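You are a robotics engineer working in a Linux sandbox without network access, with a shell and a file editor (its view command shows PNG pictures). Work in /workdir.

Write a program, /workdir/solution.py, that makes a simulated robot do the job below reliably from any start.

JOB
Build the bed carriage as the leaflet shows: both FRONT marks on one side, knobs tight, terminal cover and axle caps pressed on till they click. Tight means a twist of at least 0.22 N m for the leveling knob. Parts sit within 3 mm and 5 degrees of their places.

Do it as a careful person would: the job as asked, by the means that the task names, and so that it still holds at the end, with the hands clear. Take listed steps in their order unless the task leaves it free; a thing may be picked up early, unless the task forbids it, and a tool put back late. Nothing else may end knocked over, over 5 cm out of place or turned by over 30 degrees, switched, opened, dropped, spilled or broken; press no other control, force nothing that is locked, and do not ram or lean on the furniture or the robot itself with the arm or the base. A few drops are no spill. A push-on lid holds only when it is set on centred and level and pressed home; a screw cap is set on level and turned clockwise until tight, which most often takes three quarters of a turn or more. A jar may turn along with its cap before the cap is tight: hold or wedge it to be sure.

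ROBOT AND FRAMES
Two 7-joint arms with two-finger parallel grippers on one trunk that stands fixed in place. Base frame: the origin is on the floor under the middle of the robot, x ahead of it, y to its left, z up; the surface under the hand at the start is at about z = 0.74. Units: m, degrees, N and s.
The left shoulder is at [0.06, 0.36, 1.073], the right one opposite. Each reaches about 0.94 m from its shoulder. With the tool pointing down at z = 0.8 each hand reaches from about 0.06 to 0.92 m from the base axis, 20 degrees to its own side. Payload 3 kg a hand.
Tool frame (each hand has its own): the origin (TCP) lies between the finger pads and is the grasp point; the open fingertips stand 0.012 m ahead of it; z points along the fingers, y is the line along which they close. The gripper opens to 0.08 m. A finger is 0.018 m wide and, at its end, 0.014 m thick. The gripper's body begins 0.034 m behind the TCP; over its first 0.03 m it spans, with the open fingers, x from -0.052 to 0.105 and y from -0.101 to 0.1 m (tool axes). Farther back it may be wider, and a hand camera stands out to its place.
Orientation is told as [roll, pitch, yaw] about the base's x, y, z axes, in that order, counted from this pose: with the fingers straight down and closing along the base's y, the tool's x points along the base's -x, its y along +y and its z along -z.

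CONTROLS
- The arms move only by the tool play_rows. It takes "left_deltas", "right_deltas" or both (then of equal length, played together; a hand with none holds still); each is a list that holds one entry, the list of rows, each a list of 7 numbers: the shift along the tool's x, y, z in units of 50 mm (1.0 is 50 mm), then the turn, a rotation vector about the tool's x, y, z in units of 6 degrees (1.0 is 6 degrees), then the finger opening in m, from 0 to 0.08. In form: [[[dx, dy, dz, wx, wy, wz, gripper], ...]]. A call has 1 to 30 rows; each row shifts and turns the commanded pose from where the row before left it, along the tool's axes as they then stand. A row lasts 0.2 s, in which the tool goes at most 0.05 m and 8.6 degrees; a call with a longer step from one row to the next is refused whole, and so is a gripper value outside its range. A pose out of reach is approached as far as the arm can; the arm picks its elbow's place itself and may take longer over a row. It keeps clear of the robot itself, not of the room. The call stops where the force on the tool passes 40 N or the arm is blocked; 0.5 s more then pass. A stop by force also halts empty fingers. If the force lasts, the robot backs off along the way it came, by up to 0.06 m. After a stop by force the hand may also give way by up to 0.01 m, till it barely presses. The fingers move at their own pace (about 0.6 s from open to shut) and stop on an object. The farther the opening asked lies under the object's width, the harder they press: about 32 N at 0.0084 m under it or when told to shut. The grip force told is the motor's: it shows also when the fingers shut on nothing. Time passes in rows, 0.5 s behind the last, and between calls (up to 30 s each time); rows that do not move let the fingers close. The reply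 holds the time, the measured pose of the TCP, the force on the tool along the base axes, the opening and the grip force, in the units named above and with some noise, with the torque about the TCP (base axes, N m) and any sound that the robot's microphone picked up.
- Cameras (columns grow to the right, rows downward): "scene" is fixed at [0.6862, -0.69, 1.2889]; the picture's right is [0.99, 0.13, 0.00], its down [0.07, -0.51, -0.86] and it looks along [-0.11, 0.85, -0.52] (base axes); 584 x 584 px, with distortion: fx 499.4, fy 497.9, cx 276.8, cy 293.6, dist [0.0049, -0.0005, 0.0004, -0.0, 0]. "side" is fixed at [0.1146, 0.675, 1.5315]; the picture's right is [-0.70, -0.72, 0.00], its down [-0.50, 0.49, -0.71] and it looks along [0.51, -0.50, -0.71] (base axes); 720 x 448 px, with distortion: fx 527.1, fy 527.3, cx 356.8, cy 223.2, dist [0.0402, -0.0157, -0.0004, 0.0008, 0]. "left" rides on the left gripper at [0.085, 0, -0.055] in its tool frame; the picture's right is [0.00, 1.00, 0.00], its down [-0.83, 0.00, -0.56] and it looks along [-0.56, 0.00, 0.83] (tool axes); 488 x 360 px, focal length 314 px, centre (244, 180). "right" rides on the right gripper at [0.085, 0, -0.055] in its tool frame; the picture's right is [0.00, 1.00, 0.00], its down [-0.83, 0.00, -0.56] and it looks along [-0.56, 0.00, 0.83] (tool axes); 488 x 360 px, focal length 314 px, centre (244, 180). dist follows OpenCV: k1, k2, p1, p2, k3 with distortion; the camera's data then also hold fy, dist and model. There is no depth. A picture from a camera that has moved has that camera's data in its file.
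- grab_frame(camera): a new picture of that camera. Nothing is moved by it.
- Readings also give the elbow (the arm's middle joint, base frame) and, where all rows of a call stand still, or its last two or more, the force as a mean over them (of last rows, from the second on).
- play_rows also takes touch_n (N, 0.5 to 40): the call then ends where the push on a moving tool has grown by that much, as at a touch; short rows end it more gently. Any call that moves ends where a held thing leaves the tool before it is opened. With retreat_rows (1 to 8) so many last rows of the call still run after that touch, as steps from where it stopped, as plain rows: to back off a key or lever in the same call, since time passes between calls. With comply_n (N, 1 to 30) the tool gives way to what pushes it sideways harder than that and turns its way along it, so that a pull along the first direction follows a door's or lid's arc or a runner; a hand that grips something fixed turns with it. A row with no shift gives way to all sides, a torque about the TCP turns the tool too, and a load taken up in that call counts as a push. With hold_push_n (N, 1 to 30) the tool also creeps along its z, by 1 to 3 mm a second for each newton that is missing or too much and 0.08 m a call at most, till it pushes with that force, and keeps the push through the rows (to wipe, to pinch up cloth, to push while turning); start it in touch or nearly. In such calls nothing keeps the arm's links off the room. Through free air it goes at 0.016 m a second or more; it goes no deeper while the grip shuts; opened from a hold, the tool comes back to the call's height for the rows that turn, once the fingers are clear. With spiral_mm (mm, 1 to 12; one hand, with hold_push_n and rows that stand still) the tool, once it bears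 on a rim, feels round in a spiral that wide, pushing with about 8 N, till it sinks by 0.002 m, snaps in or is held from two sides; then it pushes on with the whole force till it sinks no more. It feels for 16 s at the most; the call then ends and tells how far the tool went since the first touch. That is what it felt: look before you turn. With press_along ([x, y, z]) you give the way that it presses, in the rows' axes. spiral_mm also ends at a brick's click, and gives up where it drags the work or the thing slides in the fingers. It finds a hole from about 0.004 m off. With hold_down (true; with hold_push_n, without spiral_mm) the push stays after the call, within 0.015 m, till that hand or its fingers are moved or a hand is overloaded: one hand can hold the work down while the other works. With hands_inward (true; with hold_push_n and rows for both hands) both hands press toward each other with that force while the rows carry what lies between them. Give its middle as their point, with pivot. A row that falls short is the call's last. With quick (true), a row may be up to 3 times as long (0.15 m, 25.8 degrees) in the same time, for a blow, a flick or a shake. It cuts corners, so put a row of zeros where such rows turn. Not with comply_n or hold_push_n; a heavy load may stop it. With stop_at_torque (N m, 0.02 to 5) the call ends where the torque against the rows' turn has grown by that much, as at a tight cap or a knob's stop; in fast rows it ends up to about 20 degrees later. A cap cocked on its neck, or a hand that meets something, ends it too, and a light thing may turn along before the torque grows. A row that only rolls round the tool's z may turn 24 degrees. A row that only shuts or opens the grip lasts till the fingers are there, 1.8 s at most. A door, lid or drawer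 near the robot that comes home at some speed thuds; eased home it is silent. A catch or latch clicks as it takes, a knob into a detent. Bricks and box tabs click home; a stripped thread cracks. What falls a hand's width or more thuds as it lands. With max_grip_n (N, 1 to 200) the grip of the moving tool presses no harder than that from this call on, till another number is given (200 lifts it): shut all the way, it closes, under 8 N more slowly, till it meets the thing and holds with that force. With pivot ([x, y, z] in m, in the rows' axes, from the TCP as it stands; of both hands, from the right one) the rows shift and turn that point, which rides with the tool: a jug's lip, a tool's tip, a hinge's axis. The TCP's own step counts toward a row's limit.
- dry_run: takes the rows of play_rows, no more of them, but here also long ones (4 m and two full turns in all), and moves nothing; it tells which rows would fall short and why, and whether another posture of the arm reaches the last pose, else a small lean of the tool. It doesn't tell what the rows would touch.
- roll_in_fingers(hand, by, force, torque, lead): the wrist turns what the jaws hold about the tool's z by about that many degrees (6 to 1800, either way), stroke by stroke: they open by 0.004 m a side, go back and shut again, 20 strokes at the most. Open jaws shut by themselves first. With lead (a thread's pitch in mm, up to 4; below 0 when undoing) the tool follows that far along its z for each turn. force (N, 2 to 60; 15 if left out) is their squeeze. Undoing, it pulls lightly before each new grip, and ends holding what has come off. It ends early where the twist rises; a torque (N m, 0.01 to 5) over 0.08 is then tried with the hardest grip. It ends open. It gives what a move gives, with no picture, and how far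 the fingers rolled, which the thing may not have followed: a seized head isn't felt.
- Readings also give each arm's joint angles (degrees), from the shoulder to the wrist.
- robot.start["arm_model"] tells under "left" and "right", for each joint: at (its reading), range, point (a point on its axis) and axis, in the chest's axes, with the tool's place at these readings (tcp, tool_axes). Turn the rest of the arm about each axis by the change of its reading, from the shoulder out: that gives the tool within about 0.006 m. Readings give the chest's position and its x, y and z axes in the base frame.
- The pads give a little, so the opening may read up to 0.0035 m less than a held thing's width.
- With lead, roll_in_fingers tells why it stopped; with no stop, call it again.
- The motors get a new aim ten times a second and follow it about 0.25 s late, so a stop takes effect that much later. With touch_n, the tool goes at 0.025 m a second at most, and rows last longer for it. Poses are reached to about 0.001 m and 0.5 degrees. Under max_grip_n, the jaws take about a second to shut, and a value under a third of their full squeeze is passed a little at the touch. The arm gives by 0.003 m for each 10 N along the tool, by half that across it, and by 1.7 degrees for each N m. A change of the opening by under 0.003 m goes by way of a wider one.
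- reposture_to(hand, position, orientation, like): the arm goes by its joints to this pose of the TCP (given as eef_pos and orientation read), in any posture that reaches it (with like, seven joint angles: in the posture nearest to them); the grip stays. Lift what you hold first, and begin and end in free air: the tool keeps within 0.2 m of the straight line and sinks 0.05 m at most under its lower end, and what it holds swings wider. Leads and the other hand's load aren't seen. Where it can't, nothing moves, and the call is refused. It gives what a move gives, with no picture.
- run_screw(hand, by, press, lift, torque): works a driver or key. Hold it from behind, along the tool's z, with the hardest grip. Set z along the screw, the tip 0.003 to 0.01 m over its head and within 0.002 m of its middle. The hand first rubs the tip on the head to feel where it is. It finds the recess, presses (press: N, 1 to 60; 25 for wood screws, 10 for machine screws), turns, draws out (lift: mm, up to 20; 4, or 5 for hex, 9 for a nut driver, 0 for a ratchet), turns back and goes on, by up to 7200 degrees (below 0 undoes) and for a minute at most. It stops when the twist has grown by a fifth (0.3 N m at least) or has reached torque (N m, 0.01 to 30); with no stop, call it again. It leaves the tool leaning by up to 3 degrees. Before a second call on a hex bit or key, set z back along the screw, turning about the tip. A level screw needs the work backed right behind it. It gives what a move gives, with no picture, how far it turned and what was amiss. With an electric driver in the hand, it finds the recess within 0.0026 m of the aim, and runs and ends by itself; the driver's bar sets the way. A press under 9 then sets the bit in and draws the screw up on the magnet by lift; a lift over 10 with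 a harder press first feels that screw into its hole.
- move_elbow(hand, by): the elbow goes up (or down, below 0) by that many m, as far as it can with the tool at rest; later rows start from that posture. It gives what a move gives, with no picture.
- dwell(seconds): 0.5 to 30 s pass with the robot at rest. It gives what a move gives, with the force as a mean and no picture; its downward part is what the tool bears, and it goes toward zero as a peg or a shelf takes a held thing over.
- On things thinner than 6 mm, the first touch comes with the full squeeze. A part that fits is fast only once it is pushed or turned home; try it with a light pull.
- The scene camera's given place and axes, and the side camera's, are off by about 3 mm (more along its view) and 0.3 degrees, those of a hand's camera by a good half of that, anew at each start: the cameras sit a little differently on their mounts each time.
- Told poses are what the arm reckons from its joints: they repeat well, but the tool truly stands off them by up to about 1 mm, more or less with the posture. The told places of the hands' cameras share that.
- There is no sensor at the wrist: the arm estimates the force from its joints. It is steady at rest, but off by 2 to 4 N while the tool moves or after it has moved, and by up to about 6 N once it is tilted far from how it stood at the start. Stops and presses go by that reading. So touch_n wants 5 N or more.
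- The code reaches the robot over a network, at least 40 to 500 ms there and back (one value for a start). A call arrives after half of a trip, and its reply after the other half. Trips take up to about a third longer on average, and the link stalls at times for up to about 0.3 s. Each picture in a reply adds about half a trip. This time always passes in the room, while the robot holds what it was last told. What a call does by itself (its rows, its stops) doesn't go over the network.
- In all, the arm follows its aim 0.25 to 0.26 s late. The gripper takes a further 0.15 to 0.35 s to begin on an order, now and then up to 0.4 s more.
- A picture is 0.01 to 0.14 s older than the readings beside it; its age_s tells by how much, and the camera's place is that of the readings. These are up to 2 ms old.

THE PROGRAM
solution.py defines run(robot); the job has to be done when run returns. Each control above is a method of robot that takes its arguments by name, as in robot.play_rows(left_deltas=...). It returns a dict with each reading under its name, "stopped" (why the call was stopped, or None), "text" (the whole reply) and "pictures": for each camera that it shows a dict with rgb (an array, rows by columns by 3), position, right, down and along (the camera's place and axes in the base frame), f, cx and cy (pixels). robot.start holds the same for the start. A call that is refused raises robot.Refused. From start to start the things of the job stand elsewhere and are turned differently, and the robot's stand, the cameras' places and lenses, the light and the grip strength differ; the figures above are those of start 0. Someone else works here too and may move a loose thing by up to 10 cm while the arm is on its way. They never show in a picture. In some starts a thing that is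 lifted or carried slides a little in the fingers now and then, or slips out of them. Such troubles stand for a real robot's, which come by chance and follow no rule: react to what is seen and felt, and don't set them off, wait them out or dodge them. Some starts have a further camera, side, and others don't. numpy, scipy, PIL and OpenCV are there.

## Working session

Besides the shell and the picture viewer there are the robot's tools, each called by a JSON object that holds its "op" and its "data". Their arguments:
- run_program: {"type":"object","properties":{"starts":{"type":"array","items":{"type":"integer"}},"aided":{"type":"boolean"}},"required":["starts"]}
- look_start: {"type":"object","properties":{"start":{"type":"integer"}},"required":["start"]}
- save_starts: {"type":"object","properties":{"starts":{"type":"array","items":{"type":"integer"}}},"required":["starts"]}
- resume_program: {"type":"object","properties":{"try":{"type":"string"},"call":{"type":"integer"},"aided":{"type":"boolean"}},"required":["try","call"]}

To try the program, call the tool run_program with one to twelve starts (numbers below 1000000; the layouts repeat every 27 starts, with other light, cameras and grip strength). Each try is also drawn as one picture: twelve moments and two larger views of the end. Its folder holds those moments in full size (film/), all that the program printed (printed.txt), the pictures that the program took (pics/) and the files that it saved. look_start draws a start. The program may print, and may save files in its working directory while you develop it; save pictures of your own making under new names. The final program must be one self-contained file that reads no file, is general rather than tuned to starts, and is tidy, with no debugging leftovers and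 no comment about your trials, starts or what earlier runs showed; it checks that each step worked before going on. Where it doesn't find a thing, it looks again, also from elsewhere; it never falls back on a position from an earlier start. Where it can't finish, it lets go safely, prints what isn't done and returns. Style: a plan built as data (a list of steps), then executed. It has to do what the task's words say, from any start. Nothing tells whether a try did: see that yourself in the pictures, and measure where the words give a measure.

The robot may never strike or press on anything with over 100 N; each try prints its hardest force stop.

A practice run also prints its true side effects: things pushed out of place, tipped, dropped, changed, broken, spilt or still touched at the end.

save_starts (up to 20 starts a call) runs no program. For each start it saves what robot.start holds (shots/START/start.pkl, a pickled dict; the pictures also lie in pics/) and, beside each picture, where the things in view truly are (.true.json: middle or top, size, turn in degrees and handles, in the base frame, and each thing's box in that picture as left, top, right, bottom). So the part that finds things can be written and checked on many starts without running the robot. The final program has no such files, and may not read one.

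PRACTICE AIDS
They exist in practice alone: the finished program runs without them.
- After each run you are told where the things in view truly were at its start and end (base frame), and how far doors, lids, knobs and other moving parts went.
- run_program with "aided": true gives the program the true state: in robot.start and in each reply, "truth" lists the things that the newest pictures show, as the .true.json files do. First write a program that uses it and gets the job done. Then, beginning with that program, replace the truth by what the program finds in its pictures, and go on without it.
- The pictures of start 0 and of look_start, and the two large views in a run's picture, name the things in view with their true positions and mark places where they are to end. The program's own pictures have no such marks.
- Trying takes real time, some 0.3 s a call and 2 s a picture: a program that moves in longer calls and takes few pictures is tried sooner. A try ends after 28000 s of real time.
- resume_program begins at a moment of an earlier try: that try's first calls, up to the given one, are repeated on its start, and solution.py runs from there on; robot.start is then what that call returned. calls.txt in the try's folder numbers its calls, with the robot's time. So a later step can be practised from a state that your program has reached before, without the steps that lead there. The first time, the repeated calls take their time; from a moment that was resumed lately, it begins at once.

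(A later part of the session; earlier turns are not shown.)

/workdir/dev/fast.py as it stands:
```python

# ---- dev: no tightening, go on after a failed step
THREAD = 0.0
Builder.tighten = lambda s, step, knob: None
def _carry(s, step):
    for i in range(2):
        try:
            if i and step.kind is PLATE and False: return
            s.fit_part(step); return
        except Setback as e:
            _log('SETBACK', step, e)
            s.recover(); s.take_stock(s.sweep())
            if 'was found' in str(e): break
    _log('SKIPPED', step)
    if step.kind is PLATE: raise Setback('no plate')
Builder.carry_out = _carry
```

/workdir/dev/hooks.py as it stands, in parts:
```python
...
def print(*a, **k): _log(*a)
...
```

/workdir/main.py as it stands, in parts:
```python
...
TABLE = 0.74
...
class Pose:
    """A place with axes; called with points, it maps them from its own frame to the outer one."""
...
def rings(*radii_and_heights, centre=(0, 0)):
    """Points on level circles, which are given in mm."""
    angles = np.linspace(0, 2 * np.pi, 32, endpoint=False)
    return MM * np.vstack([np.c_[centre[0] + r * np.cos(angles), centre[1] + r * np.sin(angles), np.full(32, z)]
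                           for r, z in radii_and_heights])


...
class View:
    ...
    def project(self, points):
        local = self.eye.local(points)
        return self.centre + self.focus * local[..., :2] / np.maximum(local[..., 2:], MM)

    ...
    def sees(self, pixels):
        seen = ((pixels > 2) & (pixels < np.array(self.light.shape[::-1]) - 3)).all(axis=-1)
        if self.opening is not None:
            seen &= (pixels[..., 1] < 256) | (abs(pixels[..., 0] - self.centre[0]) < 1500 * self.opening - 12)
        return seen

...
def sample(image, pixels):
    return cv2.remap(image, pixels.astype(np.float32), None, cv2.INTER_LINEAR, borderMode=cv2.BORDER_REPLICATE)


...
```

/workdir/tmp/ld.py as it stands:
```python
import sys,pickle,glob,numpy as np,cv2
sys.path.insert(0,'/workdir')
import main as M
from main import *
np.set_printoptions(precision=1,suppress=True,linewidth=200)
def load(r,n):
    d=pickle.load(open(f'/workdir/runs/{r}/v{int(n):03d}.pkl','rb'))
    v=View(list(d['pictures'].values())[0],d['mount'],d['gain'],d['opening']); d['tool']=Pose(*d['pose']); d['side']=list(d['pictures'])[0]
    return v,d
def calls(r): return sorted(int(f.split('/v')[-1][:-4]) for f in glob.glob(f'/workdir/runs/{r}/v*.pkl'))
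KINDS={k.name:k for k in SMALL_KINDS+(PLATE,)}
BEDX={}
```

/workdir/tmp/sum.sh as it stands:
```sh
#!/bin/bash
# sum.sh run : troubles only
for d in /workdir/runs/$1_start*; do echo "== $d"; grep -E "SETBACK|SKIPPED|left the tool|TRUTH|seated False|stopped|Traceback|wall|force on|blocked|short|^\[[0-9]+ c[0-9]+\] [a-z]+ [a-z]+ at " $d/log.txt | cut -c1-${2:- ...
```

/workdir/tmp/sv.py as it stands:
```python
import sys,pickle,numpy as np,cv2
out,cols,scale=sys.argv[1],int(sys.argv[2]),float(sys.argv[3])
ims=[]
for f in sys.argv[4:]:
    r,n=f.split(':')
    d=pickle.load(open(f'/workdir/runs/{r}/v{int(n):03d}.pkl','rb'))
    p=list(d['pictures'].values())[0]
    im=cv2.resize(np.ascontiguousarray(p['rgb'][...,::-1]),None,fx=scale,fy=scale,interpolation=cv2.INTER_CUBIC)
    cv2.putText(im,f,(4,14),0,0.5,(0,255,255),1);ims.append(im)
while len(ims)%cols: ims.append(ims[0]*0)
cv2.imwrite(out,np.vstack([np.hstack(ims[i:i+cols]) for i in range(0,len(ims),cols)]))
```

```bash
cd /workdir && sed -n '1,2p' runs/012_start4/log.txt | cut -c1-260; awk '/c7[5-9]\]|c8[0-9]\]|c9[0-3]\]|c15[0-3]\]|c17[4-9]\]|c18[0-9]\]|c19[0-2]\]/' runs/012_start4/log.txt | cut -c1-220; echo; sed -n '1,2p' runs/012_start8/log.txt | cut -c1-260; awk '/c219\]|c22[0-9]\]/' runs/012_start8/log.txt | cut -c1-400; echo;  sed -n '1,12p' runs/012_start6/log.txt | cut -c1-260;  awk '/c20[2-9]\]/' runs/012_start6/log.txt | cut -c1-220
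```

```text
[17 c14] stock plate (611,444) | cover (669,210) | spacer (876,339) (567,233) (715,196) (606,-64) | knob (560,-94) (651,-116?) (589,-228) (667,-203?) | wheel (549,70) (702,-297) | cap (854,-28) (733,-190) (800,-80)
[17 c14] bed [708.8  62.3 753. ] -0.02 stand (array([ 12., 250., -13.]), 0.0) leaflet (array([ 194.7, -171. ,  -13. ]), array([213.7, 248.5, -13. ])) mounts [array([0.1, 0.9, 0. ]), array([-0.1,  1.1,  1.4])]
[127 c77]      l 10 {'touch_n': 8} [611.4 444.1 753.9] [-0.9, -7.7, -94.6] F [-1.1, -1.4, 0.5] o 0.0664 ['row 10: TOUCH']
[129 c78]   picked carriage plate left lean 0 shift 0 tip -7 yaw -95>-0 cost 1.7 [611.  444.1 749. ] err [-0.7  1.  -0.7] tilt 7 yaw 176.0 foot 0.74 o 0.0536
[133 c80]   bed local [708.5  59.5 753. ] -0.03 0.54
[133 c80]   load moved [0. 0. 0.] before: err [6.6 0.3 1.4] tilt 0 yaw -90.0 foot 0.795
[135 c81]      l 12 {'touch_n': 5} [708.1  59.4 794.3] [0.0, 0.0, 0.1] F [0.6, -1.0, -2.5] o 0.0536 ['row 6: TOUCH']
[152 c82]      l 3 {'hold_push_n': 10} [712.3  60.7 793.1] [0.0, 0.0, -0.1] F [0.5, -0.1, 4.0] o 0.0536 ['went: [0.0037, 0.0015, -0.001]']
[153 c83]    OFF AIM left [ 0.3  0.3 -1.8] 0.6 [709.2  59.7 800.3] [-0.2 -0.  -0. ] 0.63
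[153 c84]   bed local [708.5  59.7 753. ] -0.05 0.57
[153 c84]   load moved [0. 0. 0.] before: err [ 5.9  0.  -0. ] tilt 0 yaw -89.0 foot 0.793
[155 c85]      l 11 {'touch_n': 5} [709.6  60.1 793.6] [-0.4, -0.2, 0.4] F [-0.3, -2.0, 0.6] o 0.0536 ['row 5: TOUCH']
[172 c86]      l 3 {'hold_push_n': 10} [716.2  59.8 792.6] [0.4, -0.2, 0.4] F [0.9, 1.8, 5.5] o 0.0536 ['went: [0.0062, -0.0004, -0.0006]']
[173 c87]    OFF AIM left [-0.9 -0.8 -1.4] 0.9 [708.7  59.4 800.4] [-0.2 -0.  -0.1] 0.63
[173 c88]   bed local [708.5  59.8 753. ] -0.04 0.57
[173 c88]   load moved [0. 0. 0.] before: err [ 6.2  0.7 -0.5] tilt 1 yaw -90.0 foot 0.792
[175 c89]      l 11 {'touch_n': 5} [709.2  59.2 794.3] [-1.0, 0.0, 0.2] F [-1.0, -2.4, -1.4] o 0.0536 ['row 4: TOUCH']
[194 c90]      l 3 {'hold_push_n': 10} [717.3  59.1 776.5] [-0.7, 0.1, -0.3] F [0.2, -1.7, 2.6] o 0.0536 ['went: [0.008, 0.0, -0.017]', 'row 3: SANK; SYNC']
[194 c90]   on at [ 8.2 -0.8  0.5] click False
[196 c93]   seated True 0.65 err [-1.5  0.8  0.5] tilt 0 yaw -90.0 foot 0.771
[196 c93] done: carriage plate at (0, 0)
[278 c151]   seated True [86.4 19.1] err [-0.3  1.2  0. ] tilt 0 yaw 35.0 foot 0.781
[278 c151] done: guide wheel at (27, 20)
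[280 c153] SETBACK guide wheel at (0, -20) the guide wheel can no longer be taken where it was seen
[308 c175]   bed local [709.   61.1 753. ] 0.05 0.71
[308 c175]   load moved [0. 0. 0.] before: err [-2.1 -0.3  0.1] tilt 0 yaw -126.0 foot 0.808
[311 c176]      r 13 {'touch_n': 5} [709.2  41.5 814.2] [-0.2, 0.0, 30.1] F [-1.0, -0.5, -0.1] o 0.0232 ['row 7: TOUCH']
[315 c177]      r 3 {'hold_push_n': 10} [707.6  40.3 795.1] [-0.1, -0.5, 30.1] F [0.2, -0.8, 1.4] o 0.0232 ['went: [-0.0016, -0.0013, -0.0191]', 'row 3: SANK; SYNC']
[315 c177]   on at [-1.5 -0.9 -0.2] click False
[317 c180]   seated True [91.  20.5] err [0.  1.1 0. ] tilt 0 yaw -127.0 foot 0.781
[317 c180] done: guide wheel at (0, -20)
[323 c184]      r 6 {'touch_n': 8} [ 839.5 -117.3  756.1] [0.0, -15.0, 30.2] F [0.0, -1.0, -1.6] o 0.032 
[325 c185]   picked guide wheel right lean -15 shift 0 tip 2 yaw 30>75 cost 2.7 [ 839.3 -117.5  740. ] err [-1.7  0.5  0. ] tilt 0 yaw 123.0 foot 0.74 o 0.0232
[327 c187]   bed local [709.   61.1 753. ] 0.05 0.23
[327 c187]   load moved [ 0. -0. -6.] before: err [-1.4  0.1  0.3] tilt 0 yaw 168.0 foot 0.809
[330 c188]      r 13 {'touch_n': 5} [682.   80.9 815.1] [-0.1, -15.0, 75.2] F [-1.0, -1.4, -1.9] o 0.0232 ['row 10: TOUCH']
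[333 c189]      r 3 {'hold_push_n': 10} [680.9  80.8 797. ] [0.0, -15.0, 75.2] F [-1.7, -2.3, 1.4] o 0.0232 ['went: [-0.0009, -0.0003, -0.0179]', 'row 3: SANK; SYNC']
[333 c189]   on at [-1.2 -0.5 -5.9] click False
[336 c192]   seated True [74.4 16.2] err [-0.   0.1  0. ] tilt 0 yaw 168.0 foot 0.781
[336 c192] done: guide wheel at (-27, 20)

[15 c14] stock plate (708,318) | cover (519,147) | spacer (483,348) (561,341) (518,195) (513,66) | knob (501,-77) (555,-133) (645,-268) (655,-172) | wheel (514,11) (864,-130) (692,-347) | cap (629,-112) (647,-224) (730,-201)
[15 c14] bed [659.6  60.4 753. ] -0.13 stand (array([ 12., 252., -13.]), 0.0) leaflet (array([ 180.5, -136. ,  -13. ]), array([178.6, 284. , -13. ])) mounts [array([ 0.1, -0.9, -0.2]), array([ 0. , -0.1,  0.4])]
[346 c221]      r 7 {'touch_n': 8} [ 862.6 -128.8  754.3] [-0.2, -14.9, 15.0] F [-1.9, 2.0, 0.1] o 0.0322 ['row 7: the force on the tool passed its limit at 40 N (the readings are from after the stop); SYNC']
[347 c222]   picked guide wheel right lean -15 shift 0 tip 2 yaw 15>-15 cost 4.7 [ 862.9 -128.7  740. ] err [-1.1  0.3  0. ] tilt 0 yaw 52.0 foot 0.74 o 0.023
[350 c224]   bed local [660.3  60.3 753. ] -0.32 0.68
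[350 c224]   load moved [0. 0. 0.] before: err [-1.3  0.2 -0.1] tilt 0 yaw 34.0 foot 0.811
[352 c225]      r 13 {'touch_n': 5} [632.5  80.4 813.2] [-0.1, -14.8, -15.2] F [-0.4, 1.1, -1.6] o 0.0228 ['row 8: TOUCH']
[356 c226]      r 3 {'hold_push_n': 10} [633.   79.9 795.4] [0.2, -15.1, -15.3] F [-1.2, -0.1, 0.6] o 0.0228 ['went: [0.0, -0.001, -0.0178]', 'row 3: SANK; SYNC']
[356 c226]   on at [ 0.1 -0.6  0. ] click False
[358 c229]   seated True [95.6 13.7] err [-0.6  0.4  0. ] tilt 0 yaw 33.0 foot 0.781
[358 c229] done: guide wheel at (-27, 20)

[15 c14] stock plate (697,195) | cover (558,12) | spacer (560,324) (552,245) (609,58) (559,-194) | knob (554,-276) (574,-341) (689,-260) (670,-379) | wheel (561,-111) (745,-251) (583,-445) | cap (814,-270) (852,-220) (864,-335)
[15 c14] bed [710.8 -89.8 753. ] -0.08 stand (array([ 10., 254., -13.]), 0.0) leaflet (array([ 178.6, -111.6,  -13. ]), array([260.1, 300.4, -13. ])) mounts [array([ 1.3,  0.1, -2.7]), array([-0.8,  2. ,  2.6])]
[26 c18]      r 6 {'touch_n': 8} [557.8  12.  754.6] [0.0, 0.2, 113.2] F [1.2, 1.2, 0.6] o 0.04 
[27 c19] SETBACK terminal cover at (69, 0) the fingers did not shut on the terminal cover
[33 c23]    TRUTH new terminal cover [0.579, -0.062, 0.747] tilt 0
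[44 c34] stock plate (696,195) | cover (580,-62) | spacer (559,324) (552,245) (609,59) (559,-194) | knob (554,-276) (574,-341) (689,-260) (670,-379) | wheel (561,-112) (745,-251) (584,-445) | cap (814,-270) (852,-221) (865,-335)
[52 c37] SETBACK terminal cover at (69, 0) the terminal cover can no longer be taken where it was seen
[67 c52] stock plate (696,194) | cover (580,-61) | spacer (559,324) (552,244) (609,58) (559,-194) | knob (688,-260) (554,-277) (574,-341) (670,-379) | wheel (560,-112) (745,-250) (583,-445) | cap (814,-271) (852,-221) (865,-335)
[67 c52] SKIPPED terminal cover at (69, 0)
[67 c52] done: terminal cover at (69, 0)
[77 c56]      l 7 {'touch_n': 8} [609.2  59.6 758.9] [0.0, -10.0, -30.2] F [-0.3, 0.0, 0.3] o 0.0254 
[79 c57]   picked silicone spacer left lean -10 shift 0 tip 6 yaw -30>-30 cost 2.9 [609.1  58.2 740. ] err [0.1 0.2 0. ] tilt 0 yaw -147.0 foot 0.74 o 0.0155
[314 c202]    OFF AIM left [ 0.4 -1.7  0.2] 0.6 [ 614.3  328.5 1044.1] [ 0. 10.  0.] 0.539
[314 c203] stock plate  | cover (580,-61) | spacer  | knob  | wheel (609,-350) | cap (814,-270) (852,-220) (865,-335)
[318 c204]    OFF AIM left [ 1.7 -0.1  0. ] 0.3 [ 450.7  480.  1000. ] [0. 0. 0.] 0.348
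[320 c205]    OFF AIM right [-1.  -6.4  1.2] 0.4 [ 608.7 -350.   835. ] [0. 0. 0.] 0.462
[323 c207]    OFF AIM right [-0.4 -5.   0.9] 0.4 [ 608.7 -350.   784. ] [0. 0. 0.] 0.468
[325 c208]      r 6 {'touch_n': 8} [ 608.4 -354.6  761.9] [0.0, -0.2, -0.3] F [-0.1, 0.7, 0.6] o 0.0329 ['row 6: TOUCH']
[325 c208] SETBACK guide wheel at (-27, 20) the hand met something on its way to the guide wheel
```

```bash
cd /workdir
ls runs/012_start8/v2[12]*; ls runs/012_start5/v23*; grep stock runs/012_start4/log.txt | tail -3 | cut -c1-200; python3 tmp/sv.py tmp/a.png 3 1 012_start8:219 012_start6:37 012_start4:153 012_start5:232 012_start4:80 012_start4:187
```

```text
runs/012_start8/v212.pkl
runs/012_start8/v217.pkl
runs/012_start8/v219.pkl
runs/012_start8/v224.pkl
runs/012_start8/v229.pkl
runs/012_start5/v232.pkl
runs/012_start5/v239.pkl
[439 c255] stock plate  | cover  | spacer  | knob  | wheel  | cap (855,-28)
[460 c268] stock plate  | cover  | spacer  | knob  | wheel  | cap (855,-28)
[475 c283] stock plate  | cover  | spacer  | knob  | wheel  | cap (855,-28)
```

View /workdir/tmp/a.png

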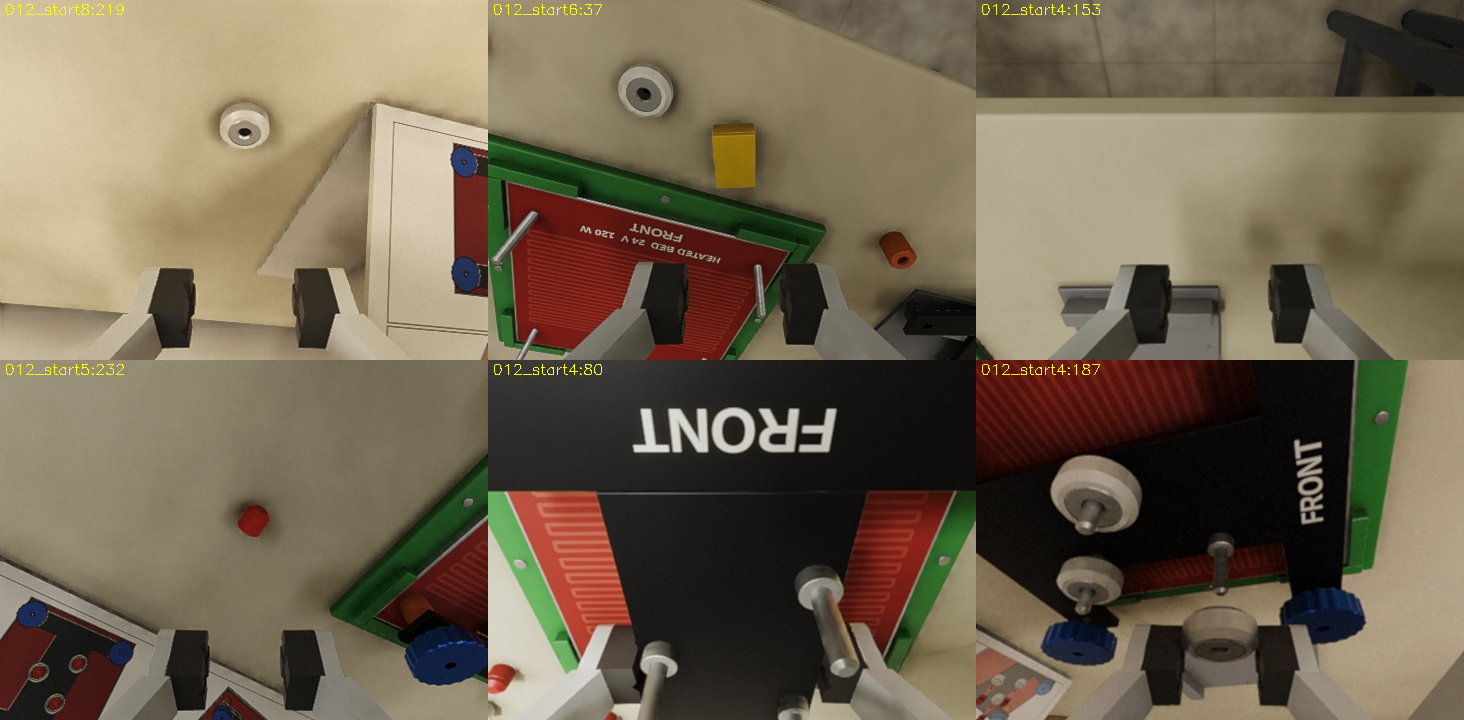

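```bash
cd /workdir && cat > tmp/t6.py <<'E'
from ld import *
import os
def cool(v):
    r,g,b=cv2.split(cv2.GaussianBlur(v.rgb,(0,0),1)); return (2*b-r-g)/(2*b+r+g+1)
for r in sorted(os.listdir('/workdir/runs')):
    if not r.startswith(('011','012')): continue
    out={'left':[], 'right':[]}; med={'left':[], 'right':[]}
    for n in calls(r):
        v,d=load(r,n); c=cool(v); med[d['side']].append(np.median(c))
        for t in d['truth']:
            if t['name']=='guide wheel' and t['foot_top_z'][0]<.741:
                p=Pose([*t['centre'][:2],TABLE]); a=v.project(p(rings((9,10)))); b=v.project(p(rings((24,0))))
                if v.sees(a).all() and v.sees(b).all():
                    out[d['side']].append([np.median(sample(c,a[None])),np.percentile(sample(c,b[None]),60),np.median(sample(v.light,a[None]))/np.median(sample(v.light,b[None]))/10])
    for s in out:
        o=np.array(out[s])*100
        print(r,s,len(o),'wheel',np.percentile(o[:,0],[5,50,95]),'table',np.percentile(o[:,1],[5,50,95]),'ratio',np.percentile(o[:,2],[5,50,95]),'first median',round(med[s][0]*100,1))
E
cd tmp; python3 t6.py
```

```text
011_start0 left 24 wheel [-3.  -1.  -0.7] table [-8.4 -6.1 -5.9] ratio [10.9 11.3 11.7] first median -6.6
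011_start0 right 120 wheel [-5.2 -3.8 -1.4] table [-9.9 -9.2 -7.2] ratio [ 9.3  9.9 10.5] first median -8.7
011_start1 left 14 wheel [-3.5 -3.2 -1.2] table [-11.5 -11.2  -6.8] ratio [10.9 11.5 12.4] first median -7.7
011_start1 right 38 wheel [-4.8 -1.7 -0.8] table [-13.8  -7.4  -5.8] ratio [10.7 11.5 13.9] first median -8.4
011_start2 left 14 wheel [-6.6  0.1  0.6] table [-10.8  -5.8  -4.7] ratio [ 8.7 11.2 12.7] first median -5.4
011_start2 right 37 wheel [-5.4 -3.6 -3.1] table [-12.5 -10.5  -9.9] ratio [11.7 12.2 12.9] first median -9.4
012_start4 left 5 wheel [0.6 1.2 2.6] table [-3.9 -2.1 -0.9] ratio [10.4 10.5 11.3] first median -3.7
012_start4 right 11 wheel [-4.3 -0.5  0.3] table [-11.5  -5.3  -3.7] ratio [10.3 10.6 11.3] first median -5.8
012_start5 left 7 wheel [-0.4  0.8  0.9] table [-5.  -3.9 -3.6] ratio [10.9 11.1 11.5] first median -4.6
012_start5 right 16 wheel [-2.7 -1.7 -0.9] table [-9.5 -7.3 -5.8] ratio [10.6 11.4 11.7] first median -7.8
012_start6 left 6 wheel [-1.4 -0.1  1.1] table [-7.3 -6.7 -6. ] ratio [11.5 11.8 12.1] first median -4.3
012_start6 right 36 wheel [-4.3 -2.  -0.3] table [-12.2  -7.7  -4.7] ratio [11.1 11.6 12.5] first median -8.1
012_start7 left 1 wheel [-1.6 -1.6 -1.6] table [-7.7 -7.7 -7.7] ratio [10.7 10.7 10.7] first median -3.5
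012_start7 right 23 wheel [-4.9 -2.4 -1.6] table [-11.6  -7.4  -4.8] ratio [10.2 10.9 12.1] first median -6.1
012_start8 left 6 wheel [-1.5 -0.3  0.1] table [-5.2 -4.4 -4.2] ratio [10.4 10.5 11.3] first median -5.3
012_start8 right 31 wheel [-5.3 -2.2 -1.3] table [-10.7  -7.7  -5.2] ratio [10.3 11.2 11.7] first median -7.3
012_start9 left 4 wheel [-3.  -1.3 -1.3] table [-7.  -5.7 -5.4] ratio [11.3 11.3 11.4] first median -5.4
012_start9 right 19 wheel [-3.2 -2.2 -0.7] table [-9.6 -5.8 -3.7] ratio [ 9.9 10.2 11.9] first median -5.7
```

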